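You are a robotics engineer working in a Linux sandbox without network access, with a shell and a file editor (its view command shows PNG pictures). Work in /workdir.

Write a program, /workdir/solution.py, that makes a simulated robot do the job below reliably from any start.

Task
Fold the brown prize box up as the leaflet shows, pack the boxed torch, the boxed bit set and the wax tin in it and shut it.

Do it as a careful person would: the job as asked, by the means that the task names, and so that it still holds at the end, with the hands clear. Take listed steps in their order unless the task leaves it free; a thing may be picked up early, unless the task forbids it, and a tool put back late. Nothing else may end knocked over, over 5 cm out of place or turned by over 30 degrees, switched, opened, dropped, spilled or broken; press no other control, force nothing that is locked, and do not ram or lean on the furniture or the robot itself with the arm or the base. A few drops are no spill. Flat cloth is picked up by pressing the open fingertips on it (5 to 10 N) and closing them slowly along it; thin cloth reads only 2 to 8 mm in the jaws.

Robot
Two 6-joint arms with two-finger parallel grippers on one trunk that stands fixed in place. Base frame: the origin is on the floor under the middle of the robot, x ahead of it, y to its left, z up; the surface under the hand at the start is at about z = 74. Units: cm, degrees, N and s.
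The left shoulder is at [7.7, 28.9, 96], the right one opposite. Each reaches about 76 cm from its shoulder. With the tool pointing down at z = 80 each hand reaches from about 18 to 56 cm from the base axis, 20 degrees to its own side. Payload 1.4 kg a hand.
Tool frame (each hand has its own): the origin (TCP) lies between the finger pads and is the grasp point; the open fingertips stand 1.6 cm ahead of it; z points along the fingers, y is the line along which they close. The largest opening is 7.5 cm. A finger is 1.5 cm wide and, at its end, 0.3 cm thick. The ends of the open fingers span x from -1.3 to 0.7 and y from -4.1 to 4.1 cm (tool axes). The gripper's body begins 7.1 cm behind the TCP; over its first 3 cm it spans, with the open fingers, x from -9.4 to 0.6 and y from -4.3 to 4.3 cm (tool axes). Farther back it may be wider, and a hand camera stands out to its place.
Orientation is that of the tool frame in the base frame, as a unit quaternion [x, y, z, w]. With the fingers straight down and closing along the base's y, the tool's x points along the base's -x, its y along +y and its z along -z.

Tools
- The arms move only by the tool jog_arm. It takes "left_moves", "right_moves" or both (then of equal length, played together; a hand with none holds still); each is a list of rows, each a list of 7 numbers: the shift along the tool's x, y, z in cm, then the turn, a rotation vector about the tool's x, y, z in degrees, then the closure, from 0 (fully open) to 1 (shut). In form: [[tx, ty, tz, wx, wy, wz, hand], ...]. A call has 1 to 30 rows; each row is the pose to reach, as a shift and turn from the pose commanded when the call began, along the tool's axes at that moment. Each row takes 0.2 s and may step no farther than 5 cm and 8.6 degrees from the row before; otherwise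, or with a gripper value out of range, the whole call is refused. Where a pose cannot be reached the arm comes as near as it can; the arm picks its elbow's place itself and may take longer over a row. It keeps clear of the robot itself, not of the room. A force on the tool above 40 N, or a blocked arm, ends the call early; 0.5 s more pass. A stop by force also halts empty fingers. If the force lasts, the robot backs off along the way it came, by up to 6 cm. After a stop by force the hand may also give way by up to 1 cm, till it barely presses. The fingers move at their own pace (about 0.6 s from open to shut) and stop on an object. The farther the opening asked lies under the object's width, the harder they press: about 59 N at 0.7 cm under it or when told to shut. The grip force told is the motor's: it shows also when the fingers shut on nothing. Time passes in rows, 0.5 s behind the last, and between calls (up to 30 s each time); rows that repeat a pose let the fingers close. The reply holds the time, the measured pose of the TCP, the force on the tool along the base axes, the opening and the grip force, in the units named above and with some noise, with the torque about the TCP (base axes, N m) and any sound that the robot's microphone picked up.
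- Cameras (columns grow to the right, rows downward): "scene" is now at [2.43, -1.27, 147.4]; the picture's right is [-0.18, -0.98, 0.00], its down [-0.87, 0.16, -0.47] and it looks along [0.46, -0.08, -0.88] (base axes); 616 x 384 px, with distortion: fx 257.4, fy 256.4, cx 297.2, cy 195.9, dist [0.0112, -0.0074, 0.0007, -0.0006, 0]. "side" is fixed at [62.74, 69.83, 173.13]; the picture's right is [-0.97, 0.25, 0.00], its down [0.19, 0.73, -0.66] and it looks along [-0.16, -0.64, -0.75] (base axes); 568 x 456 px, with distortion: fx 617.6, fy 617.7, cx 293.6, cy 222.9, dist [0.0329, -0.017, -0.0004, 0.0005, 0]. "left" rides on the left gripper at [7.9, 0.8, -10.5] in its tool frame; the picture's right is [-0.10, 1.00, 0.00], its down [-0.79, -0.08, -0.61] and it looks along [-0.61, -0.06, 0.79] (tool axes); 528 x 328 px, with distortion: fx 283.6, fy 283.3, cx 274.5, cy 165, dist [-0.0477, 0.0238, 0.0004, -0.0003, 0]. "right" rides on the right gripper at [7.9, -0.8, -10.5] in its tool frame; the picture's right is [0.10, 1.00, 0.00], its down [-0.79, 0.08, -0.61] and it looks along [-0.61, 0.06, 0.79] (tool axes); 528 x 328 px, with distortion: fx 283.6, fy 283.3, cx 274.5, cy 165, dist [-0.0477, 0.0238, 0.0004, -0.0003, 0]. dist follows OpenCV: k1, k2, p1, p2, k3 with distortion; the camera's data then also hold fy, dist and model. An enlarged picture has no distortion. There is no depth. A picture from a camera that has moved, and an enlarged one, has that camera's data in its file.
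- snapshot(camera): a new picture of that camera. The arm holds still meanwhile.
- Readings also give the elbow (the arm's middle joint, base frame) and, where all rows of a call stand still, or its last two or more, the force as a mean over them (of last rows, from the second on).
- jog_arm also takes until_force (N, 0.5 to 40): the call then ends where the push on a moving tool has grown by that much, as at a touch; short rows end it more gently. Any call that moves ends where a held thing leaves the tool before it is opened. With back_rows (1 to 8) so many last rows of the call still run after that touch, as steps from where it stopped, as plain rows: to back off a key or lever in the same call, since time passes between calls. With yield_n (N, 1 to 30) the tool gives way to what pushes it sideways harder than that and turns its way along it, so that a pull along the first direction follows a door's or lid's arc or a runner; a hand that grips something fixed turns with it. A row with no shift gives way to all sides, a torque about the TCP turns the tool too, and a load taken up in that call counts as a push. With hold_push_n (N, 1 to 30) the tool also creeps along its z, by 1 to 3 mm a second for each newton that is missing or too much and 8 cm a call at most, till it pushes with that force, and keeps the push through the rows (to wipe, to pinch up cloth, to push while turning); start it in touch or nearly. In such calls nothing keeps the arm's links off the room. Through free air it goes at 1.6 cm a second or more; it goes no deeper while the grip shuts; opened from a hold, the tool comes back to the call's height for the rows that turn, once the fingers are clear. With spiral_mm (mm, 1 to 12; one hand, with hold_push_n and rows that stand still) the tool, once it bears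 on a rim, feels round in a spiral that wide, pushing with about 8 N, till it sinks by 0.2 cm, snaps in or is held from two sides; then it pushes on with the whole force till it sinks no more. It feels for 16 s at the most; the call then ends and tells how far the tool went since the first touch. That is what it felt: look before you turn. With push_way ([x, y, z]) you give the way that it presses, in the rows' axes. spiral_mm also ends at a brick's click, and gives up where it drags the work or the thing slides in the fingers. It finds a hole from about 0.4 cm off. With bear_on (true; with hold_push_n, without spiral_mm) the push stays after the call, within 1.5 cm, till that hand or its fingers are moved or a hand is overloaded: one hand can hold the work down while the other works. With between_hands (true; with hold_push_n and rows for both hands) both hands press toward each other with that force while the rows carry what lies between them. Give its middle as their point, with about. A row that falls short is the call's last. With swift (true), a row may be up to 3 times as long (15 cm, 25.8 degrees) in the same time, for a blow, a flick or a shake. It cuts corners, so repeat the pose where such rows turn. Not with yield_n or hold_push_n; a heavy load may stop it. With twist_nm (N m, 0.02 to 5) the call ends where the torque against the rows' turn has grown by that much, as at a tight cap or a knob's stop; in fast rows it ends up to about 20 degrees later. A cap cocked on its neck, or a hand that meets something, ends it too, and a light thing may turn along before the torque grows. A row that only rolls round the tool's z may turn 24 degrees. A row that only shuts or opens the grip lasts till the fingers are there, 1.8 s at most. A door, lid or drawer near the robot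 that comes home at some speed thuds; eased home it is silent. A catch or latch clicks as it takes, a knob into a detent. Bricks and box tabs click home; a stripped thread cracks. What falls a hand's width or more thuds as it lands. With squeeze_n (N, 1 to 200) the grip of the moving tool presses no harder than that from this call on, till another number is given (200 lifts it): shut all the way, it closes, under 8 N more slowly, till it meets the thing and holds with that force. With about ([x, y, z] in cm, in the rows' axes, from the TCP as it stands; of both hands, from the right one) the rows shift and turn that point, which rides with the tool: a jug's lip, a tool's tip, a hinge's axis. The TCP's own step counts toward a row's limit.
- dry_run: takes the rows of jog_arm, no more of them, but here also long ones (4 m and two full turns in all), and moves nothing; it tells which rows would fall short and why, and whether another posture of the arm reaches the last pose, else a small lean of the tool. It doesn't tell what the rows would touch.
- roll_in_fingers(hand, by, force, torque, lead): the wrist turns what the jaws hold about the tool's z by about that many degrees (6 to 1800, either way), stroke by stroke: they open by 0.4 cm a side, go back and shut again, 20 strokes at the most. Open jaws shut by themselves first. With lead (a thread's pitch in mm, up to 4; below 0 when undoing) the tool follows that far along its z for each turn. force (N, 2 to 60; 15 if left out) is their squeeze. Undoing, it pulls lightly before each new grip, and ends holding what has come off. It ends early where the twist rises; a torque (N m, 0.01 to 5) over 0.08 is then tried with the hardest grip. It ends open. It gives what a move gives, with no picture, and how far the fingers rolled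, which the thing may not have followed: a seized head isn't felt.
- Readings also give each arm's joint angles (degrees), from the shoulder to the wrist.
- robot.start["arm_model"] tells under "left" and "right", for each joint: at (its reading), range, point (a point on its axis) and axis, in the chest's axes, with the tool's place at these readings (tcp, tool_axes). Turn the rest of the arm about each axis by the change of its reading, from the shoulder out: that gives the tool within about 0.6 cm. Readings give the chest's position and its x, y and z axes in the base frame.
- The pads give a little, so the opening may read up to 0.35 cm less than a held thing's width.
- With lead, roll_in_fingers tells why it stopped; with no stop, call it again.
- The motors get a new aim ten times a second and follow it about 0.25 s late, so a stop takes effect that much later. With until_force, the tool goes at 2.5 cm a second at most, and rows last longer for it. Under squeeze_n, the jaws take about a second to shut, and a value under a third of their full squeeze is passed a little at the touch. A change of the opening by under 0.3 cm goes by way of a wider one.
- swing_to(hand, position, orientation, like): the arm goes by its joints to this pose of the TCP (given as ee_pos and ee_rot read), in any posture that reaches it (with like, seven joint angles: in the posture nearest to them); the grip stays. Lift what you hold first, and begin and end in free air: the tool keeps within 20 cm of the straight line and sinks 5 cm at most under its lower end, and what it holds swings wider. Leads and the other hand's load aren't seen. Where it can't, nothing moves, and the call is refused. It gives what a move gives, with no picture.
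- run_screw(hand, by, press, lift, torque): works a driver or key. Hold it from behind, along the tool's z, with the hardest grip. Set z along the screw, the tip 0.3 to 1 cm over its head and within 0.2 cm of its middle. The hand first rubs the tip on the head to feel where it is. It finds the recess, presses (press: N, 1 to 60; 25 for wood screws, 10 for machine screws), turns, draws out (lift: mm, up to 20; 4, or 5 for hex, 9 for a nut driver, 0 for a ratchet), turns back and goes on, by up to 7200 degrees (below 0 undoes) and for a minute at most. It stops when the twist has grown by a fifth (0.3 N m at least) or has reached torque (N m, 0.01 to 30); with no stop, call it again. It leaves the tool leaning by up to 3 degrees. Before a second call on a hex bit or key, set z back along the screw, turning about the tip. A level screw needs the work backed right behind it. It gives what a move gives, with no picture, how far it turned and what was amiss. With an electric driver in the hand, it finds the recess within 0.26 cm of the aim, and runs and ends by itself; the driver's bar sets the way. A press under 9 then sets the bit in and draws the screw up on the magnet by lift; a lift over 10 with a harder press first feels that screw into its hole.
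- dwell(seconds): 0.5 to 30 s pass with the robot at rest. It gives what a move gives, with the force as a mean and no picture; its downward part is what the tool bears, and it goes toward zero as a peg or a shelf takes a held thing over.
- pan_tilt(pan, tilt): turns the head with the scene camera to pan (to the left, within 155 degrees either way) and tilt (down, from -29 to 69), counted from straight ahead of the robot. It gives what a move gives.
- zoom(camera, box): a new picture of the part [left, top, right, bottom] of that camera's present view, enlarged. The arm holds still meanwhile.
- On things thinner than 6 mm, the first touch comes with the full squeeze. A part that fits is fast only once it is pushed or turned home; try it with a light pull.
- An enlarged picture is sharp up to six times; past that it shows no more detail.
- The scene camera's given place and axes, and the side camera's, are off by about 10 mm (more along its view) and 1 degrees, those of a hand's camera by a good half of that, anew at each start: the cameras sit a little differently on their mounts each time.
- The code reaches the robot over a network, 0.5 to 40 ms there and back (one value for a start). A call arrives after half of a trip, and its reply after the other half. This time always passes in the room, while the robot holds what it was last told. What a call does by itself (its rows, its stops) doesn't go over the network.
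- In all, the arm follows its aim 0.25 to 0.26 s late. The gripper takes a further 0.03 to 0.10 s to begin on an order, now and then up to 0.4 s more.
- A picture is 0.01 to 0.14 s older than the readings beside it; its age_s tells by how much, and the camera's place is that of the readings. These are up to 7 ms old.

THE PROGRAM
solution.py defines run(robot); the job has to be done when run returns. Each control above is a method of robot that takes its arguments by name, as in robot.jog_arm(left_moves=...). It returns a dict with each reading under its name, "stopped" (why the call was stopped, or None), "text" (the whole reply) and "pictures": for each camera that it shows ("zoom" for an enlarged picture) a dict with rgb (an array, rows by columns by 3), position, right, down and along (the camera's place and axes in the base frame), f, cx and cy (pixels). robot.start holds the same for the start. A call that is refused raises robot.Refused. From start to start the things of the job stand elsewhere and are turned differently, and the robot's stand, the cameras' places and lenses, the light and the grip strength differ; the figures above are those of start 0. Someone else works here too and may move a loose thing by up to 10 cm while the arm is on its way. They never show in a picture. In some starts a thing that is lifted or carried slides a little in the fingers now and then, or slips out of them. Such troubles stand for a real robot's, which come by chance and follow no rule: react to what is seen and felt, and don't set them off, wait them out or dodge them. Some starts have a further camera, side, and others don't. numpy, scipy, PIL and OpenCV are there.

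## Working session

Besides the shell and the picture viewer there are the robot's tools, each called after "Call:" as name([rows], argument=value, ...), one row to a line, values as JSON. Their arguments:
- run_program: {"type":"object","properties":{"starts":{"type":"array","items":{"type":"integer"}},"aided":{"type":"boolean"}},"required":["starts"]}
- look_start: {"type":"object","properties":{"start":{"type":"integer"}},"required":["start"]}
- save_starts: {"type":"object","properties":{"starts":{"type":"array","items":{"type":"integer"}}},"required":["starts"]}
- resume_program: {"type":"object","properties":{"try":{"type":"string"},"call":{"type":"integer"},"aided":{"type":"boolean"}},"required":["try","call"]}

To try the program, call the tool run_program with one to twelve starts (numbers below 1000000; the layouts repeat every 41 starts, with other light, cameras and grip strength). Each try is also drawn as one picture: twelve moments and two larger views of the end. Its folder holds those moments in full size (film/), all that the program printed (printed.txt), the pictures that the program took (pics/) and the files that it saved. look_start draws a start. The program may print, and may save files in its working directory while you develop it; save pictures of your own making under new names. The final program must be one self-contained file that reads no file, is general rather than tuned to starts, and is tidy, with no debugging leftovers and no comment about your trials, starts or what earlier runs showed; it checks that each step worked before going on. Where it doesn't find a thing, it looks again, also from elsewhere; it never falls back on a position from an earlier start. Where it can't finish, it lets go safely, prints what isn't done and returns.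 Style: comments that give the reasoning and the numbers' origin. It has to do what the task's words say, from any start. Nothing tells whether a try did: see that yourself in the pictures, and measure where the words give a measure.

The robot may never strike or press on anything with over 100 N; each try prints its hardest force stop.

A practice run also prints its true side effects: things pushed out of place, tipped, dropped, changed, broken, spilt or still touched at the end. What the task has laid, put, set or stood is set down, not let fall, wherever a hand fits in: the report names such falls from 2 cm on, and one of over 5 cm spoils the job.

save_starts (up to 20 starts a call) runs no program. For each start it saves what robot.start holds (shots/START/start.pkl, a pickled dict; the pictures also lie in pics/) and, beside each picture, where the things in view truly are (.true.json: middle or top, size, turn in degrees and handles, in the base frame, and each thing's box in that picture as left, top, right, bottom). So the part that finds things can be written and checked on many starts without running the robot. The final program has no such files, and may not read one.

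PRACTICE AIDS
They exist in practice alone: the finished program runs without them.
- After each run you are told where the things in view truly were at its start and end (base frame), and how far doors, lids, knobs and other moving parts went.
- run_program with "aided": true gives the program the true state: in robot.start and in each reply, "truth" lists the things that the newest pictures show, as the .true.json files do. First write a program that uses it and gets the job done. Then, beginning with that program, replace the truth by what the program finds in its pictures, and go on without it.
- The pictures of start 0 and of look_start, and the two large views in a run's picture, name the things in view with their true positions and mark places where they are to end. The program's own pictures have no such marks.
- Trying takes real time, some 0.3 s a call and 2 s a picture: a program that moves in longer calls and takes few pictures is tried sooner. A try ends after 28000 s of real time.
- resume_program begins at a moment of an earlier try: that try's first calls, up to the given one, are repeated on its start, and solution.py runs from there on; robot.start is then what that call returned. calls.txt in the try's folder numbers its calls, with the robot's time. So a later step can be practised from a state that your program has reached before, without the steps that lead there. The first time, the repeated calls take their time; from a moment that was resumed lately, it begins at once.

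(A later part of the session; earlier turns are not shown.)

```bash
cd /workdir && ls && wc -l src/*.py dev/*.py && cat build.sh && cat src/10_geom.py src/20_arm.py
```

```text
build.sh
dev
mont.py
pics
runs
shots
solution.py
src
start0
tmp
  123 src/10_geom.py
  131 src/20_arm.py
  160 src/30_vision.py
  128 src/40_rig.py
   86 src/50_survey.py
   47 dev/e1.py
   27 dev/e2.py
   48 dev/e3.py
   55 dev/harness.py
   42 dev/kin.py
   29 dev/mock0.py
   59 dev/mot0.py
   73 dev/vis.py
    6 dev/x.py
 1014 total
#!/bin/bash
# usage: build.sh [dev script]   (no argument: final program)
cd /workdir
if [ -z "$1" ]; then cat src/*.py > solution.py; else cat src/*.py dev/harness.py $1 > solution.py; fi
import cv2
import numpy as np
from scipy.optimize import least_squares
from scipy.spatial.transform import Rotation

TABLE = 74.0                    # height of the table top, from the robot's description
HANDS = ("left", "right")


class Trouble(Exception):
    """A step did not work; the text says which."""


# ------------------------------------------------------------------ geometry

def V(*numbers):
    return np.array(numbers, float)


def unit(v):
    return v / (np.linalg.norm(v, axis=-1, keepdims=True) + 1e-12)


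def sin(degrees):
    return np.sin(np.radians(degrees))


def cos(degrees):
    return np.cos(np.radians(degrees))


def atan2(y, x):
    return np.degrees(np.arctan2(y, x))


def wrap(degrees, period=360):
    return (degrees + period / 2) % period - period / 2


def RX(a):
    c, s = cos(a), sin(a)
    return np.array([[1, 0, 0], [0, c, -s], [0, s, c]])


def RY(a):
    c, s = cos(a), sin(a)
    return np.array([[c, 0, s], [0, 1, 0], [-s, 0, c]])


def RZ(a):
    c, s = cos(a), sin(a)
    return np.array([[c, -s, 0], [s, c, 0], [0, 0, 1]])


def to_rotvec(R):
    return np.degrees(Rotation.from_matrix(R).as_rotvec())


def from_rotvec(w):
    return cv2.Rodrigues(np.radians(w))[0]


class Pose:
    """A rigid placement; `a @ b` chains poses and `a @ points` carries points over."""

    def __init__(self, p=(0, 0, 0), R=np.eye(3)):
        self.p, self.R = np.array(p, float), R

    def __matmul__(self, other):
        if isinstance(other, Pose):
            return Pose(self.p + self.R @ other.p, self.R @ other.R)
        return self.p + np.asarray(other, float) @ self.R.T

    def inv(self):
        return Pose(-self.R.T @ self.p, self.R.T)

    def shifted(self, by):
        return Pose(self.p + by, self.R)

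    def nudged(self, x):
        """Shifted by x[:3] and turned about its own origin by the rotation vector x[3:]."""
        return Pose(self.p + x[:3], from_rotvec(x[3:6]) @ self.R)

    def toward(self, other, share):
        return self.nudged(share * np.r_[other.p - self.p, to_rotvec(other.R @ self.R.T)])

    def gap(self, other):
        """Distance and angle to another pose."""
        return np.linalg.norm(other.p - self.p), np.linalg.norm(to_rotvec(other.R @ self.R.T))

    @property
    def yaw(self):
        return atan2(self.R[1, 0], self.R[0, 0])


def on_table(x, y, yaw):
    return Pose((x, y, TABLE), RZ(yaw))


def tool(facing, lean=0, toward=0):
    """Axes of a hand that points down, with its camera side facing the bearing `facing`
    and its body leant over by `lean` toward the bearing `toward`."""
    return RZ(toward) @ RY(lean) @ RZ(facing - toward) @ np.diag([1.0, -1, -1])


def jacobian(function, x, step=1e-3):
    value = function(x)
    return value, np.array([(function(x + step * e) - value) / step for e in np.eye(len(x))]).T


def robust_fit(residuals, x, rounds=2):
    """Minimise Cauchy-weighted residuals plus |x|^2. Both are counted in standard
    deviations, so x = 0 is the prior guess. Returns x and its covariance."""
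    for _ in range(rounds):
        r, J = jacobian(residuals, x)
        step = np.zeros(len(x))
        for _ in range(6):
            weighted = J.T / (1 + (r + J @ step) ** 2)
            information = weighted @ J + np.eye(len(x))
            step = -np.linalg.solve(information, weighted @ r + x)
        x = x + step
    return x, np.linalg.inv(information)


# ------------------------------------------------------------------ the arms
# Link lengths and joint ranges are those of robot.start["arm_model"]. Joints are counted
# here as: base turn, shoulder, elbow, wrist pitch, wrist yaw, roll.

UPPER_ARM, FOREARM, WRIST_LINK = 26.4, V(24.5, 0, 6.0), 7.4
WRIST_TO_TCP = V(4.4, 0, 16.63)
FOREARM_BEND = atan2(FOREARM[2], FOREARM[0])
TOOL_AXES = np.array([[0, 0, 1.0], [0, 1, 0], [-1, 0, 0]])
# The elbow is kept 8 degrees short of straight, where the arm has no defined posture.
JOINT_RANGE = np.array([[-140, 140], [-88, 118], [FOREARM_BEND + 8, 175], [-88, 88], [-88, 88], [-118, 118]])
TIP = Pose((0, 0, 1.6))         # all planning is for the point between the fingertips
FULL_OPENING = 7.5
# Friction leaves each joint this far behind its command, and gear play leaves each link
# this far behind its reading (degrees, measured in free air).
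LAG = V(0.2, 0.8, 0.5, 0.5, 0.55, 0.45)
PLAY = V(0.16, 0.05, 0.02, 0.03, 0.05, 0.04)
# Spread of what the calibration finds: joint zeros, shift and tilt of the arm's foot,
# shift and turn of the camera on the hand, and errors of the two long links.
ARM_SPREAD = np.r_[1, 1, 1, 4, 3, 3, 2, 1, 0.5, 0.5, 1.5, [0.5] * 3, [0.4] * 3, 0.15, 0.15]


def joint_margin(q):
    return min((q - JOINT_RANGE[:, 0]).min(), (JOINT_RANGE[:, 1] - q).min())


class Arm:
    """One arm's kinematics, both as the robot reckons them and as they truly are."""

    def __init__(self, name, reply):
        self.name = name
        self.side = 1 if name == "left" else -1
        self.foot = V(6, 30 * self.side, 96)
        self.errors = np.zeros(len(ARM_SPREAD))
        self.heading = np.zeros(6)          # the way each joint last moved, -1 to 1
        self.read(reply)
        self.resync()
        self.asked_opening = self.opening
        self.mount = self.read_pose.inv() @ camera_pose(reply["pictures"][name])

    def read(self, reply):
        turn = Rotation.from_quat(reply[self.name + "_ee_rot"]).as_matrix()
        self.read_pose = Pose(reply[self.name + "_ee_pos"], turn)
        self.q = self.nominal_joints(self.read_pose)
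        self.opening = reply[self.name + "_opening"]
        self.force = V(*reply[self.name + "_force"])

    def resync(self):
        """After a stop the robot takes the measured pose as the commanded one."""
        self.commanded, self.aim = self.read_pose, self.q.copy()
        self.trim = np.zeros(6)

    def links(self, q, stretch=(0, 0)):
        """Shoulder, elbow, wrist joint and wrist centre, the wrist's yaw axis, and the TCP."""
        R = RZ(q[0])
        shoulder = self.foot + 2 * R[:, 0]
        R = R @ RY(q[1])
        elbow = shoulder + (UPPER_ARM + stretch[0]) * R[:, 2]
        R = R @ RY(q[2] - 90)
        wrist = elbow + R @ FOREARM + stretch[1] * R[:, 0]
        R = R @ RY(q[3])
        centre, axis = wrist + WRIST_LINK * R[:, 0], R[:, 2]
        R = R @ RZ(q[4]) @ RX(q[5]) @ TOOL_AXES
        return np.array([shoulder, elbow, wrist, centre]), axis, Pose(centre + R @ WRIST_TO_TCP, R)

    def nominal_pose(self, q):
        return self.links(q)[2]

    def nominal_joints(self, tcp):
        w = tcp @ -WRIST_TO_TCP - self.foot
        turn = atan2(w[1], w[0])
        M = RZ(-turn) @ tcp.R @ TOOL_AXES.T
        pitch = atan2(-M[2, 0], M[0, 0])
        out = np.hypot(w[0], w[1]) - 2 - WRIST_LINK * cos(pitch)
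        up = w[2] + WRIST_LINK * sin(pitch)
        fore = np.linalg.norm(FOREARM)
        bend = np.degrees(np.arccos(np.clip(
            (out ** 2 + up ** 2 - UPPER_ARM ** 2 - fore ** 2) / (2 * UPPER_ARM * fore), -1, 1)))
        shoulder = atan2(out, up) - atan2(fore * sin(bend), UPPER_ARM + fore * cos(bend))
        elbow = bend + FOREARM_BEND
        return V(turn, shoulder, elbow, pitch - shoulder - elbow + 90,
                 atan2(M[1, 0], np.hypot(M[1, 1], M[1, 2])), atan2(-M[1, 2], M[1, 1]))

    def stand(self, errors):
        """From the frame in which the robot reckons this arm to the true one."""
        tilt = from_rotvec(V(errors[9], errors[10], 0))
        return Pose(self.foot + errors[6:9] - tilt @ self.foot, tilt)

    @staticmethod
    def sag(q):
        """How far the hand's weight bends the joints beyond their readings (fitted to pictures)."""
        pitch = q[1] + q[2] + q[3] - 90
        on_pitch = cos(pitch) * (0.95 + 0.53 * cos(q[4])) + 0.08 * sin(pitch)      # N m
        on_yaw = -0.53 * sin(pitch) * sin(q[4])
        return V(0, 0, -0.008 * (q[2] - 85), 0.28 * on_pitch + 0.17 * np.tanh(10 * on_pitch),
                 0.12 * np.tanh(10 * on_yaw), 0)

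    def true_tcp(self, q, errors):
        return self.stand(errors) @ self.links(q + errors[:6] + self.sag(q), errors[17:])[2]

    def true_camera(self, q, errors):
        return self.true_tcp(q, errors) @ self.mount.nudged(errors[11:17])

    def tip_at(self, q):
        return self.true_tcp(q, self.errors) @ TIP

    def joints_for(self, tip):
        """Joint angles that put the fingertips truly at this pose."""
        tcp = self.stand(self.errors).inv() @ tip @ TIP.inv()
        q = self.nominal_joints(tcp)
        q = self.nominal_joints(tcp.shifted(self.links(q)[2].p - self.links(q, self.errors[17:])[2].p))
        return q - self.errors[:6] - self.sag(q - self.errors[:6])

    @property
    def link_angles(self):
        return self.q - PLAY * self.heading

    @property
    def tip(self):
        return self.tip_at(self.link_angles)

    @property
    def target(self):
        return self.tip_at(self.aim)

    def lead(self, q):
        """Take q as the next aim and return the pose to command for it, friction allowed for."""
        self.heading = np.clip(self.heading + (q - self.aim) / 0.1, -1, 1)
        self.aim = q
        return self.nominal_pose(q + (LAG + PLAY) * self.heading + self.trim)
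```

```bash
cd /workdir && cat src/30_vision.py src/40_rig.py
```

```text
# ------------------------------------------------------------------ the blank
# Box frame: origin on the table under the middle of the box's floor, y toward the front
# wall, x toward the side that lies farther from the robot. Sizes were measured on
# rectified pictures of the flat blank.

CARD = 0.3
HALF_OUTLINE = [
    (3.0, 16.21), (3.3, 16.51), (6.3, 16.51), (6.62, 16.21), (8.06, 16.21), (8.46, 11.76), (8.8, 11.76),
    (8.8, 7.67), (9.02, 7.33), (9.02, 12.52), (11.52, 12.52), (12.51, 10.52), (12.51, 7.33), (12.7, 7.33),
    (12.7, -7.33), (12.51, -7.33), (12.51, -10.22), (11.5, -12.18), (9.02, -12.18), (9.02, -7.33),
    (8.66, -7.66), (8.66, -11.76), (8.26, -11.76), (8.26, -12.38), (9.33, -12.82), (10.13, -13.62),
    (10.83, -14.73), (11.46, -16.05), (11.46, -24.1), (8.26, -25.33), (8.26, -26.12), (7.68, -26.12),
    (6.5, -29.28)]
OUTLINE = np.array(HALF_OUTLINE + [(-x, y) for x, y in HALF_OUTLINE[::-1]])
SLOTS = [np.array([(a, 6.68), (b, 6.68), (b, 7.13), (a, 7.13)]) for a, b in ((2.95, 6.68), (-6.68, -2.95))]


def edge_points(polygons, height):
    """Points every half centimetre along clockwise outlines, with their outward normals."""
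    points, normals = [], []
    for polygon in polygons:
        for a, b in zip(polygon, np.roll(polygon, -1, 0)):
            length, along = np.linalg.norm(b - a), unit(b - a)
            if length > 1:
                for s in np.linspace(0.3, length - 0.3, max(2, int(2 * length))):
                    points.append([*(a + s * along), height])
                    normals.append([-along[1], along[0], 0])
    return np.array(points), np.array(normals)


def blank_edges():
    """The flat blank's edges, less the slits beside the ears, which are too narrow to show."""
    points, normals = edge_points([OUTLINE] + SLOTS, CARD)
    slit = (abs(abs(points[:, 0]) - 8.85) < 0.25) & (abs(normals[:, 0]) > 0.99)
    return points[~slit], normals[~slit]


BLANK_POINTS, BLANK_NORMALS = blank_edges()


# ------------------------------------------------------------------ pictures

def camera_pose(picture):
    u, _, vt = np.linalg.svd(np.c_[picture["right"], picture["down"], picture["along"]])
    return Pose(picture["position"], u @ vt)


def sample(image, uv):
    uv = np.clip(uv, -5000, 5000).astype(np.float32)
    flat = uv.reshape(len(uv), -1, 2)
    values = cv2.remap(image, flat[..., 0], flat[..., 1], cv2.INTER_LINEAR, borderMode=cv2.BORDER_REPLICATE)
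    return values.reshape(uv.shape[:-1] + image.shape[2:])


class View:
    """A picture with its lens and the best known pose of its camera."""

    def __init__(self, picture, pose):
        self.rgb, self.pose = picture["rgb"], pose
        self.focal = V(picture["f"], picture.get("fy", picture["f"]))
        self.centre = V(picture["cx"], picture["cy"]) - 0.5      # given from the first pixel's corner
        self.dist = V(*picture.get("dist", [0] * 5))
        self.smooth = cv2.GaussianBlur(self.rgb.astype(np.float32), (0, 0), 0.7)
        # The table and walls are grey, which tells the camera's colour cast. Red less blue
        # is then near zero on table, shadows and the black hands alike, and high on card.
        pixels = cv2.blur(self.smooth, (5, 5))[::3, ::3].reshape(-1, 3)
        pixels = pixels[(pixels.min(1) > 45) & (pixels.max(1) < 250)]
        ratio = pixels[:, 0] / pixels[:, 2]
        ratio = ratio[(ratio > 0.55) & (ratio < 1.8)]
        self.cast = np.percentile(ratio, 25) if len(ratio) > 50 else 1.2
        self.brown = self.smooth[..., 0] - np.float32(self.cast) * self.smooth[..., 2]
        dark = (cv2.blur(self.rgb, (5, 5)).max(2) < 32).astype(np.uint8)
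        self.hidden = cv2.dilate(cv2.morphologyEx(dark, cv2.MORPH_OPEN, np.ones((7, 7))), np.ones((11, 11)))

    def project(self, points, pose=None):
        d = (pose or self.pose).inv() @ points
        x, y = np.moveaxis(d[..., :2] / np.maximum(d[..., 2:], 1e-3), -1, 0)
        k1, k2, p1, p2, k3 = self.dist
        r = np.minimum(x * x + y * y, 2.5)          # the lens formula folds back far outside the picture
        gain = 1 + r * (k1 + r * (k2 + r * k3))
        bent = np.stack([x * gain + 2 * p1 * x * y + p2 * (r + 2 * x * x),
                         y * gain + 2 * p2 * x * y + p1 * (r + 2 * y * y)], -1)
        return self.centre + self.focal * bent

    def ground(self, uv, height):
        """Where the rays through these pixels meet the level `height`."""
        flat = ((np.array(uv, float) - self.centre) / self.focal).reshape(-1, 1, 2)
        flat = cv2.undistortPoints(flat, np.eye(3), self.dist)[:, 0]
        rays = np.c_[flat, np.ones(len(flat))] @ self.pose.R.T
        return self.pose.p + rays * (height - self.pose.p[2]) / rays[:, 2:]

    def holds(self, uv, border=4):
        return ((uv > border) & (uv < V(*self.rgb.shape[1::-1]) - 1 - border)).all(-1)

    def card_edges(self, points, normals, reach, pose=None):
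        """Search up to `reach` pixels across each expected edge for the place where card ends.
        Returns the pixels, the search directions and which of them were found."""
        uv = self.project(points, pose)
        along = self.project(points + 0.05 * np.cross(normals, V(0, 0, 1)), pose) - uv
        across = unit(np.c_[along[:, 1], -along[:, 0]])
        across *= np.sign(((self.project(points + 0.05 * normals, pose) - uv) * across).sum(1))[:, None]
        steps = np.arange(-reach - 3, reach + 3.01, 0.5)
        profile = sample(self.brown, uv[:, None] + steps[:, None] * across[:, None])
        drop = profile[:, 4:-8] - profile[:, 8:-4]
        inside, outside = profile[:, 1:-11], profile[:, 11:-1]
        score = np.where((inside > 10) & (outside < 0.45 * inside), drop / (np.abs(inside) + 10), 0)
        i, last = np.arange(len(uv)), score.shape[1] - 2
        j = np.clip(score.argmax(1), 1, last)
        found = score[i, j] > 0.15
        for _ in range(3):          # climb to the steepest point of the edge
            j = np.clip(j - 1 + np.argmax([drop[i, j - 1], drop[i, j], drop[i, j + 1]], 0), 1, last)
        a, b, c = drop[i, j - 1], drop[i, j], drop[i, j + 1]
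        offset = steps[6 + j] + 0.5 * np.clip(0.5 * (a - c) / np.minimum(a - 2 * b + c, -1e-6), -1, 1)
        uv = uv + (offset[:, None] - 0.1) * across          # blur widens bright things by 0.1 pixel
        return uv, across, found & self.holds(uv) & (sample(self.hidden, uv) == 0)

    def locate(self, blank, spread, reaches):
        """Find the camera's pose from the flat blank. Returns the pose and the matched edges
        as (points, pixels, directions)."""
        points, normals = blank @ BLANK_POINTS, BLANK_NORMALS @ blank.R.T
        scale, x = np.repeat(spread, 3), np.zeros(6)
        for reach in reaches:
            uv, across, ok = self.card_edges(points, normals, reach, self.pose.nudged(x * scale))
            edges = points[ok], uv[ok], across[ok]
            noise = max(0.5, reach / 6)
            x, _ = robust_fit(lambda y: self.misfit(edges, self.pose.nudged(y * scale)) / noise, x)
        pose = self.pose.nudged(x * scale)
        close = abs(self.misfit(edges, pose)) < 1.0
        return pose, tuple(part[close] for part in edges)

    def misfit(self, edges, pose):
        points, uv, across = edges
        return ((self.project(points, pose) - uv) * across).sum(1)


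MAP_CELL = 0.5
MAP_X, MAP_Y = np.arange(-5, 95, MAP_CELL), np.arange(-90, 70, MAP_CELL)


def search_blank(view):
    """The flat blank's rough pose and how well it matches (1 at best): its outline, with a
    margin of bare table, is slid and turned over a map of the table's brown places."""
    grid = np.stack([*np.meshgrid(MAP_X, MAP_Y), np.full((len(MAP_Y), len(MAP_X)), TABLE + CARD)], -1)
    uv = view.project(grid)
    red, brown = sample(view.smooth[..., 0], uv), sample(view.brown, uv)
    evidence = (np.where((brown > 0.25 * red) & (red > 30), 1, -1) * view.holds(uv, 0)).astype(np.float32)
    middle, half = V(0, -6.4, 0), 58
    best = -1, None
    for yaw in range(-180, 180, 4):
        shape = np.zeros((2 * half + 1, 2 * half + 1), np.float32)
        corners = (OUTLINE - middle[:2]) @ RZ(yaw)[:2, :2].T / MAP_CELL + half
        cv2.fillPoly(shape, [np.round(corners * 8).astype(np.int32)], 1, shift=3)
        margin = cv2.dilate(shape, cv2.getStructuringElement(cv2.MORPH_ELLIPSE, (9, 9))) - shape
        match = cv2.filter2D(evidence, -1, 0.6 * shape / shape.sum() - 0.4 * margin / margin.sum())
        _, score, _, (column, row) = cv2.minMaxLoc(match)
        if score > best[0]:
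            best = score, on_table(MAP_X[column], MAP_Y[row], yaw) @ Pose(-middle)
    return best


# ------------------------------------------------------------------ moving

def hand_balls(opening):
    """Balls (x, y, z, radius) that cover a hand, about its fingertips; measured on pictures."""
    balls = [(7.9, 0, -12.4, 2.1), (4.5, 0, -13, 1.0), (1.5, 0, -13.5, 1.0),       # camera and stalk
             (-4.4, 0, -12.5, 3.2), (-4.4, 0, -16, 3.2), (-8.3, 0, -12.3, 2.2)]    # motor and plug
    balls += [(x, y, -9.5, 1.7) for x in (-0.6, -4.4, -8.2) for y in (-3.1, 0, 3.1)]
    for side in (-1, 1):
        for x, z, radius in [(0, -0.4, 0.4), (0, -1.5, 0.55), (-1.3, -1.5, 0.55), (0, -3, 0.6), (-2.8, -3, 0.6),
                             (-0.3, -5, 0.9), (-2.5, -5, 0.8), (-4.8, -5, 0.7), (-0.6, -7.3, 1.3),
                             (-4, -7.3, 1.2), (-8.3, -7.4, 1.2)]:
            balls.append((x, side * (opening / 2 + max(0.15, radius - 0.25)), z, radius))
    return np.array(balls)


def arm_balls(arm, q, opening):
    """Centres and radii of balls that cover hand, wrist and forearm."""
    joints, axis, tcp = arm.links(q + arm.errors[:6])
    hand = hand_balls(opening)
    centres = [(tcp @ TIP) @ hand[:, :3], [joints[3], joints[3] + 4.5 * axis, joints[3] + 7 * axis],
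               np.linspace(joints[2], joints[1], 7)]
    return arm.stand(arm.errors) @ np.vstack(centres), np.r_[hand[:, 3], [3.4] * 3, [3.8] * 7]


class Rig:
    """The robot, moved and seen in true coordinates."""

    def __init__(self, robot):
        self.robot = robot
        self.arms = {hand: Arm(hand, robot.start) for hand in HANDS}
        self.lenses = {name: View(picture, camera_pose(picture)) for name, picture in robot.start["pictures"].items()}
        self.head_fix = Pose()          # from the head camera's given pose to its true one
        self.heard = []

    def take(self, reply):
        for arm in self.arms.values():
            arm.read(reply)
        self.heard += [line for line in reply["text"].split("\n") if "sound" in line or "heard" in line]

    def play(self, paths, **options):
        """Run joint paths {hand: [(joints, opening), ...]} together, a row each. Returns why
        the robot stopped or fell short, or None."""
        count = max(len(path) for path in paths.values())
        paths = {hand: path + path[-1:] * (count - len(path)) for hand, path in paths.items()}
        if min(joint_margin(q) for path in paths.values() for q, _ in path) < 1.0:
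            raise Trouble("a pose is out of reach")
        for first in range(0, count, 30):
            moves = {}
            for hand, path in paths.items():
                arm = self.arms[hand]
                start, rows = arm.commanded.inv(), []
                for q, opening in path[first:first + 30]:
                    arm.commanded, arm.asked_opening = arm.lead(q), opening
                    step = start @ arm.commanded
                    rows.append([*step.p, *to_rotvec(step.R), np.clip(1 - opening / FULL_OPENING, 0, 1)])
                moves[hand + "_moves"] = np.array(rows).tolist()
            reply = self.robot.jog_arm(**moves, **options)
            self.take(reply)
            why = reply["stopped"] or ("out of reach" if "out of reach" in reply["text"] else None)
            if why:
                for hand in paths:
                    self.arms[hand].resync()
                return why
        return None

    def line(self, hand, stops, speed=10):
        """A joint path along straight lines through fingertip poses, at `speed` cm/s.
        A stop is a pose or (pose, opening)."""
        arm = self.arms[hand]
        here, opening, path = arm.target, arm.asked_opening, []
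        for stop in stops:
            there, wanted = stop if isinstance(stop, tuple) else (stop, opening)
            distance, angle = here.gap(there)
            distance = max(distance, abs(wanted - opening) / 2)
            rows = int(max(distance / min(0.2 * speed, 3), angle / min(6, 1.5 * speed))) + 1
            for share in np.arange(1, rows + 1) / rows:
                path.append((arm.joints_for(here.toward(there, share)), opening + share * (wanted - opening)))
            here, opening = there, wanted
        return path

    def arc(self, hand, there, opening=None):
        """A path on which all joints turn evenly; it stays in reach if its ends are."""
        arm = self.arms[hand]
        end = arm.joints_for(there)
        poses = [arm.nominal_pose(q) for q in np.linspace(arm.aim, end, 9)]
        distance, angle = np.max([a.gap(b) for a, b in zip(poses, poses[1:])], 0) * 8
        rows = int(max(distance / 3, angle / 5.5)) + 1
        opening = arm.asked_opening if opening is None else opening
        return [(q, opening) for q in np.linspace(arm.aim, end, rows + 1)[1:]]

    def move(self, hand, *stops, speed=10, **options):
        return self.play({hand: self.line(hand, stops, speed)}, **options)

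    def settle(self, *hands, tolerance=0.1):
        """Trim the command until the hands, in free air, are where they should be."""
        for _ in range(3):
            off = [self.arms[hand] for hand in hands
                   if self.arms[hand].tip.gap(self.arms[hand].target)[0] > tolerance]
            if not off:
                return
            for arm in off:
                miss = arm.aim - arm.link_angles
                overshot = (miss * arm.heading < 0) & (abs(miss) > 0.12)
                arm.heading = np.where(overshot, np.sign(miss), arm.heading)
                arm.trim = np.clip(arm.trim + np.where(overshot, 0, miss), -1, 1)
            self.play({arm.name: [(arm.aim, arm.asked_opening)] for arm in off})

    def hand_view(self, hand):
        arm = self.arms[hand]
        picture = self.robot.snapshot(camera=hand)["pictures"][hand]
        return View(picture, arm.true_camera(arm.link_angles, arm.errors))

    def head_view(self, middle=None, width=None):
        """The head camera's whole picture, or `width` cm around a point, enlarged."""
        if middle is None:
            picture = self.robot.snapshot(camera="scene")["pictures"]["scene"]
            self.lenses["scene"] = View(picture, camera_pose(picture))
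        else:
            lens = self.lenses["scene"]
            pose = self.head_fix @ lens.pose
            size = V(*lens.rgb.shape[1::-1])
            half = size / size[0] * width / 2 * lens.focal[0] / (pose.inv() @ middle)[2]
            centre = np.clip(lens.project(middle, pose), half, size - half)
            box = [*(centre - half), *(centre + half)]
            picture = self.robot.zoom(camera="scene", box=[float(v) for v in box])["pictures"]["zoom"]
        return View(picture, self.head_fix @ camera_pose(picture))
```

```bash
cd /workdir && cat src/50_survey.py dev/harness.py dev/x.py dev/mock0.py mont.py
```

```text
# ------------------------------------------------------------------ survey and calibration

class Survey(Rig):
    """Finds the blank and uses it as a target to calibrate the head camera and both arms."""

    def park(self, *hands):
        """Lift the hands and swing them out of the head camera's view of the work."""
        for hand in hands:
            arm = self.arms[hand]
            self.play({hand: self.arc(hand, arm.tip_at(V(arm.side * 10, -5, 105, 70, 0, 0)))})

    def find_blank(self):
        self.park(*HANDS)
        pan, _ = self.robot.start["head pan, tilt"]
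        for turn in (0, -30, 30, -60, 60):
            self.robot.pan_tilt(pan=pan + turn, tilt=58)
            score, self.box = search_blank(self.head_view())
            if score > 0.6:
                break
        else:
            raise Trouble("the flat box was not found")
        view = self.head_view(self.box @ V(0, -6, 0), 64)
        pose, _ = view.locate(self.box, (2, 2), (24, 12, 6, 3, 3))
        self.head_fix = pose @ view.pose.inv()

    def calibration_poses(self, arm, count):
        """Hand poses over the blank that show it well and differ as much as possible."""
        lens, chance, options = self.lenses[arm.name], np.random.default_rng(0), []
        points = self.box @ BLANK_POINTS
        for _ in range(4000):
            a = chance.uniform(-1, 1, 6)
            place = self.box @ (V(0, -3, 13) + a[:3] * V(12, 20, 5))
            bearing = atan2(*(arm.foot - place)[1::-1])
            pose = Pose(place, RZ(bearing) @ RX(40 * a[3]) @ tool(110 * a[4], 20 + 35 * a[5]))
            q = arm.joints_for(pose)
            if joint_margin(q) < 8:
                continue
            uv = lens.project(points, arm.true_camera(q, arm.errors))
            seen = lens.holds(uv, 25) & (uv[:, 1] < 0.62 * lens.rgb.shape[0])        # the fingers fill the rest
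            if min((abs(BLANK_NORMALS[seen, :2]) > 0.7).sum(0)) < 30:
                continue
            if self.clear_of_room(arm, q, 4):
                options.append(q)
        if len(options) < count:
            raise Trouble("the blank is out of the %s hand's reach" % arm.name)
        options = np.array(options)
        scaled = options / options.std(0)
        chosen = [np.linalg.norm(scaled - scaled.mean(0), axis=1).argmin()]
        while len(chosen) < count:
            chosen.append(np.linalg.norm(scaled[:, None] - scaled[chosen], axis=2).min(1).argmax())
        tour = [chosen.pop(0)]
        while chosen:
            tour.append(min(chosen, key=lambda k: abs(options[k] - options[tour[-1]]).max()))
            chosen.remove(tour[-1])
        return options[tour]

    def clear_of_room(self, arm, q, height):
        centres, radii = arm_balls(arm, q, FULL_OPENING)
        local = self.box.inv() @ centres
        low = centres[:, 2] - radii < 93
        return ((local[:, 2] - radii).min() > height and (local[:, 0] + radii - 0.3 * local[:, 2]).max() < 12
                and (centres[:, 0] - radii)[low].min(initial=99) > 18)

    def calibrate(self, hand):
        arm, shots = self.arms[hand], []
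        for q in self.calibration_poses(arm, 12):
            path = self.arc(hand, arm.tip_at(q), FULL_OPENING)
            self.play({hand: path + path[-1:] * 2})
            view = self.hand_view(hand)
            _, edges = view.locate(self.box, (1.5, 4), (40, 30, 20, 12, 6, 3, 3))
            if len(edges[0]) > 50:
                shots.append((view, edges, arm.link_angles))
                self.fit_arm(arm, shots)
        self.park(hand)
        self.shots = shots

    @staticmethod
    def fit_arm(arm, shots):
        def residuals(x):
            return np.concatenate([view.misfit(edges, arm.true_camera(q, x * ARM_SPREAD))
                                   for view, edges, q in shots]) / 6
        x, _ = robust_fit(residuals, arm.errors / ARM_SPREAD, 3)
        arm.errors = x * ARM_SPREAD
        print(arm.name, len(shots[-1][1][0]), (6 * residuals(x)).std().round(2), end="; ")


# ================================================================== development harness
import pickle, glob, os, traceback, time as _time
np.set_printoptions(precision=2, suppress=True, linewidth=170)
class Spy:
    def __init__(s, robot):
        s._r=robot; s.start=robot.start; s.Refused=robot.Refused; s.n=0; s.t=robot.start.get('time',0); s.truth={}; s.fresh=[]; s.note(robot.start)
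    def note(s,r):
        s.t=r.get('time',s.t)
        if r.get('truth'):
            s.fresh=r['truth']
            for t in r['truth']: s.truth[t['name']]=t
    def __getattr__(s,name):
        f=getattr(s._r,name)
        def call(**k):
            r=f(**k); s.n+=1; s.note(r)
            if name in('jog_arm','dwell','swing_to'):
                for l in r['text'].split('\n'):
                    if not l.startswith(('time','left_','right_','chest','head pan','left joints allow','right joints allow','stops so far')): print(f'  >>[{s.n}]',l[:150])
            return r
        return call
def short(n): return ''.join(w[0] for w in n[16:].split()).upper()
def angles(spy):
    return ' '.join(f"{short(t['name'])}={t['now']:.0f}" for t in sorted(spy.fresh,key=lambda t:t['name']) if 'now' in t and abs(t['now'])>0.5 and t['name'].startswith('brown'))+' '+' '.join(f"box{t['centre']} {t['yaw']} {t['tilt']}" for t in spy.fresh if t['name']=='brown prize box')
def save_state(job,name):
    if 'mock' in vars(job.robot._r): return
    job.take(job.robot.dwell(seconds=0.5))
    def enc(o):
        if isinstance(o,(Pose,Arm,View)) or type(o).__module__==Pose.__module__ and hasattr(o,'__dict__'): return ('__obj__',type(o).__name__,enc(vars(o)))
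        if isinstance(o,dict): return {k:enc(v) for k,v in o.items()}
        if isinstance(o,list): return [enc(v) for v in o]
        if type(o) is tuple: return tuple(enc(v) for v in o)
        return o
    pickle.dump(dict(n=job.robot.n,t=job.robot.t,truth=job.robot.truth,state=enc({k:v for k,v in vars(job).items() if k not in('robot','shots')})),open(f'ck_{name}.pkl','wb'))
    print(f'== checkpoint {name} call {job.robot.n} t {job.robot.t}')
def load_state(cls,robot,path):
    d=pickle.load(open(path,'rb'))
    def dec(o):
        if type(o) is tuple and len(o)==3 and isinstance(o[0],str) and o[0]=='__obj__':
            x=object.__new__(globals()[o[1]]); x.__dict__.update(dec(o[2])); return x
        if isinstance(o,dict): return {k:dec(v) for k,v in o.items()}
        if isinstance(o,list): return [dec(v) for v in o]
        if type(o) is tuple: return tuple(dec(v) for v in o)
        return o
    job=object.__new__(cls); job.__dict__.update(dec(d['state'])); job.robot=robot; robot.n=d['n']; robot.truth={**d['truth'],**robot.truth}
    if 'mock' in vars(robot._r):
        for h,a in job.arms.items(): robot._r.put(h,a.commanded.p,a.commanded.R)
    return job
def peek(job,tag,at=(0,0,2),w=40,cam='side'):
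    if cam in HANDS: job.robot.snapshot(camera=cam)
    elif cam=='scene': job.head_view(job.box@V(*at),w)
    elif cam:
        L=job.lenses[cam]; P=job.box@V(*at); c=L.project(P); size=V(*L.rgb.shape[1::-1]); h=size/size[0]*w/2*L.focal[0]/(L.pose.inv()@P)[2]
        c=np.clip(c,h,size-h); job.robot.zoom(camera=cam,box=[float(v) for v in (*(c-h),*(c+h))])
    print(f'[{job.robot.n}]',tag,*[f"{h[0]}{(job.box.inv()@a.tip).p}o{a.opening:.1f}F{(job.box.R.T@a.force).round().astype(int)}" for h,a in job.arms.items()],angles(job.robot))
def run(robot):
    robot=Spy(robot); job=Survey(robot); t0=_time.time()
    job.find_blank(); print(job.box.p,job.box.yaw,job.head_fix.p,os.getcwd(),os.path.exists('/workdir/runs'))
    for h in HANDS:
        job.calibrate(h); print('\n',job.arms[h].errors)
    save_state(job,'cal'); print(_time.time()-t0)
import sys,pickle,json,glob,runpy,numpy as np,os
sys.path.insert(0,'/workdir/dev')
from kin import *
class Mock:
    class Refused(Exception): pass
    def __init__(s,n):
        s.start=pickle.load(open(f'/workdir/shots/{n}/start.pkl','rb')); T={}
        for f in glob.glob(f'/workdir/shots/{n}/pics/*.true.json'):
            for t in json.load(open(f))['things']: T[t['name']]=t
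        s.start['truth']=list(T.values()); s.r=dict(s.start); s.mock=True; s.t=0;s.n=0
    def reply(s,**k): s.n+=1; return dict(s.r,time=s.t,**k)
    def put(s,h,p,R):
        q=ik(1 if h=='left' else -1,p,R); assert margin(q)>0,(h,p,q)
        s.r[h+'_ee_pos']=list(p); s.r[h+'_ee_rot']=list(Rot.from_matrix(R).as_quat())
    def swing_to(s,hand,position,orientation,**k): s.put(hand,V(*position),Rot.from_quat(orientation).as_matrix()); s.t+=2; return s.reply()
    def jog_arm(s,**k):
        for h in('left','right'):
            rows=k.get(h+'_moves')
            if rows:
                p=V(*s.r[h+'_ee_pos']);R=Rot.from_quat(s.r[h+'_ee_rot']).as_matrix(); last=np.zeros(7); n=len(rows)
                for r in np.array(rows):
                    assert np.linalg.norm(r[:3]-last[:3])<=5 and np.linalg.norm(rotvec(from_rotvec(r[3:6]).T@from_rotvec(last[3:6])))<=8.6,(r,last)
                    s.put(h,p+R@r[:3],R@from_rotvec(r[3:6])); last=r
                s.r[h+'_opening']=7.5*(1-r[6])
        s.t+=0.5+0.2*n
        return s.reply()
    def zoom(s,camera,box): return s.reply(pictures={'zoom':s.start['pictures'][camera]})
    def __getattr__(s,n): return lambda **k:s.reply()
m=Mock(sys.argv[1]); os.chdir('/workdir/tmp'); runpy.run_path('/workdir/solution.py')['run'](m); print('mock ok',m.t,m.n)
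import sys
from PIL import Image
def mont(files, out, cols=2, scale=1.0):
    ims=[Image.open(f).convert('RGB') for f in files]
    ims=[i.resize((int(i.width*scale),int(i.height*scale)),Image.LANCZOS) for i in ims]
    w=max(i.width for i in ims);h=max(i.height for i in ims)
    rows=(len(ims)+cols-1)//cols
    M=Image.new('RGB',(w*cols,h*rows))
    for k,i in enumerate(ims): M.paste(i,((k%cols)*w,(k//cols)*h))
    M.save(out)
if __name__=='__main__':
    mont(sys.argv[4:],sys.argv[1],int(sys.argv[2]),float(sys.argv[3]))
```

Call:
run_program(starts=[16], aided=true)

```text
start 16: the program ran to its end; ended at 114 s after 58 calls; force stops 0; side effects: none; picture: runs/010_start16/film.png
truly, at the start (base frame, cm): brown prize box middle [40.1, -11.9, 74.1], turned -177.0 degrees; boxed torch middle [54.6, 19.0, 75.3], turned -179.0 degrees; brown prize box inside top [40.1, -12.1, 74.3], turned -177.0 degrees; boxed bit set middle [30.2, 15.0, 75.0], turned -155.0 degrees; wax tin middle [40.4, 21.6, 75.0], turned 174.0 degrees; brown prize box right side middle [29.4, -12.4, 74.1], turned to 0.0 degrees (shut 90.0, open 0.0); brown prize box right front ear middle [29.0, -2.5, 74.1], turned to -0.0 degrees (shut 90.0, open 0.0); brown prize box right back ear middle [29.8, -22.0, 74.1], turned to 0.0 degrees (shut 90.0, open 0.0); brown prize box front wall middle [39.7, -2.2, 74.1], turned to -0.0 degrees (shut 90.0, open 0.0); steel ball middle [37.3, 32.0, 75.9], turned -90.0 degrees; brown prize box wall top middle [39.5, 0.2, 74.1], turned to 0.0 degrees (shut 90.0, open 0.0); brown prize box inner wall middle [39.4, 2.5, 74.1], turned to 0.0 degrees (shut 90.0, open 0.0); steel ball middle [37.3, 36.0, 75.9], turned -90.0 degrees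; brown prize box back wall middle [40.5, -21.6, 74.1], turned to -0.0 degrees (shut 90.0, open 0.0); teal cell middle [41.5, 33.8, 75.7], turned -90.0 degrees; thumb nut middle [30.2, 39.5, 74.6], turned -90.0 degrees
truly, at the end (base frame, cm): brown prize box middle [40.1, -11.9, 74.1], turned -177.0 degrees; boxed torch middle [54.6, 19.0, 75.3], turned -179.0 degrees; brown prize box inside top [40.1, -12.1, 74.3], turned -177.0 degrees; boxed bit set middle [30.2, 15.0, 75.0], turned -155.0 degrees; wax tin middle [40.4, 21.6, 75.0], turned 174.0 degrees; steel ball middle [37.3, 32.0, 75.9], turned -90.0 degrees; steel ball middle [37.3, 36.0, 75.9], turned -90.0 degrees; thumb nut middle [30.2, 39.5, 74.6], turned -90.0 degrees; steel ball middle [37.3, 40.0, 75.9], turned -90.0 degrees; brown prize box right lid wing middle [31.2, -31.5, 74.1], turned to 0.0 degrees (shut 90.0, open 0.0); teal cell middle [41.5, 33.8, 75.7], turned -90.0 degrees; steel ball middle [37.3, 44.0, 75.9], turned -90.0 degrees; thumb nut middle [30.2, 45.5, 74.6], turned -90.0 degrees; teal cell middle [41.5, 42.2, 75.7], turned -90.0 degrees; brown prize box lid middle [40.9, -30.8, 74.1], turned to 0.0 degrees (shut 90.0, open 0.0); brown prize box right back ear middle [29.8, -22.0, 74.1], turned to 0.0 degrees (shut 90.0, open 0.0)
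truly, parts that move: brown prize box right side turns from 90 (shut) to 0 (open) degrees: 0 at the start, 0 to 0 on the way, 0 at the end; brown prize box right front ear turns from 90 (shut) to 0 (open) degrees: -0 at the start, -0 to -0 on the way, -0 at the end; brown prize box right back ear turns from 90 (shut) to 0 (open) degrees: 0 at the start, 0 to 0 on the way, 0 at the end; brown prize box front wall turns from 90 (shut) to 0 (open) degrees: -0 at the start, -0 to -0 on the way, -0 at the end; brown prize box wall top turns from 90 (shut) to 0 (open) degrees: 0 at the start, 0 to 0 on the way, 0 at the end; brown prize box inner wall turns from 90 (shut) to 0 (open) degrees: 0 at the start, 0 to 0 on the way, 0 at the end; brown prize box back wall turns from 90 (shut) to 0 (open) degrees: -0 at the start, -0 to -0 on the way, -0 at the end; brown prize box right lid wing turns from 90 (shut) to 0 (open) degrees: 0 at the start, 0 to 0 on the way, 0 at the end
[ 39.05 -12.12  74.  ] 4.0 [ 0.68 -0.48  0.19] /workdir/runs/010_start16 True
left 174 0.28; left 132 1.88; left 96 2.39; left 63 3.63; left 142 9.27; left 88 11.57; left 96 13.36; left 134 14.25; left 63 14.32; left 92 14.02; left 192 13.18; left 183 12.52; 
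 [ 1.15  0.06  1.13  5.22 -0.5  -4.43  0.39 -0.72 -0.56 -0.38 -0.63  0.37 -0.27 -0.41 -0.39  0.06 -0.04 -0.02 -0.03]
right 161 0.18; right 83 0.33; right 155 0.44; right 95 0.42; right 138 0.38; right 154 0.37; right 122 0.36; right 138 0.35; right 128 0.36; right 117 0.38; right 124 0.38; right 71 0.38; 
 [ 2.26  0.03  1.11  0.94 -2.72 -1.27  0.25 -0.7  -0.24  0.04 -0.62  0.59  0.07 -0.7   0.35 -0.14 -0.04  0.04  0.08]
== checkpoint cal call 58 t 114.3
155.58221673965454
```

```bash
cd /workdir && ls runs/010_start16/pics | head -70 | tr '\n' ' ' && python mont.py tmp/m.png 4 0.6 runs/010_start16/pics/0*_left.png
```

```text
000_left.json 000_left.png 000_right.json 000_right.png 000_scene.json 000_scene.png 000_side.json 000_side.png 005_scene.json 005_scene.png 006_zoom.json 006_zoom.png 009_left.json 009_left.png 011_left.json 011_left.png 014_left.json 014_left.png 016_left.json 016_left.png 019_left.json 019_left.png 021_left.json 021_left.png 024_left.json 024_left.png 028_left.json 028_left.png 030_left.json 030_left.png 033_left.json 033_left.png 036_left.json 036_left.png 038_left.json 038_left.png 042_right.json 042_right.png 045_right.json 045_right.png 047_right.json 047_right.png 050_right.json 050_right.png 052_right.json 052_right.png 055_right.json 055_right.png 057_right.json 057_right.png 061_right.json 061_right.png 064_right.json 064_right.png 066_right.json 066_right.png 069_right.json 069_right.png 071_right.json 071_right.png 
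```

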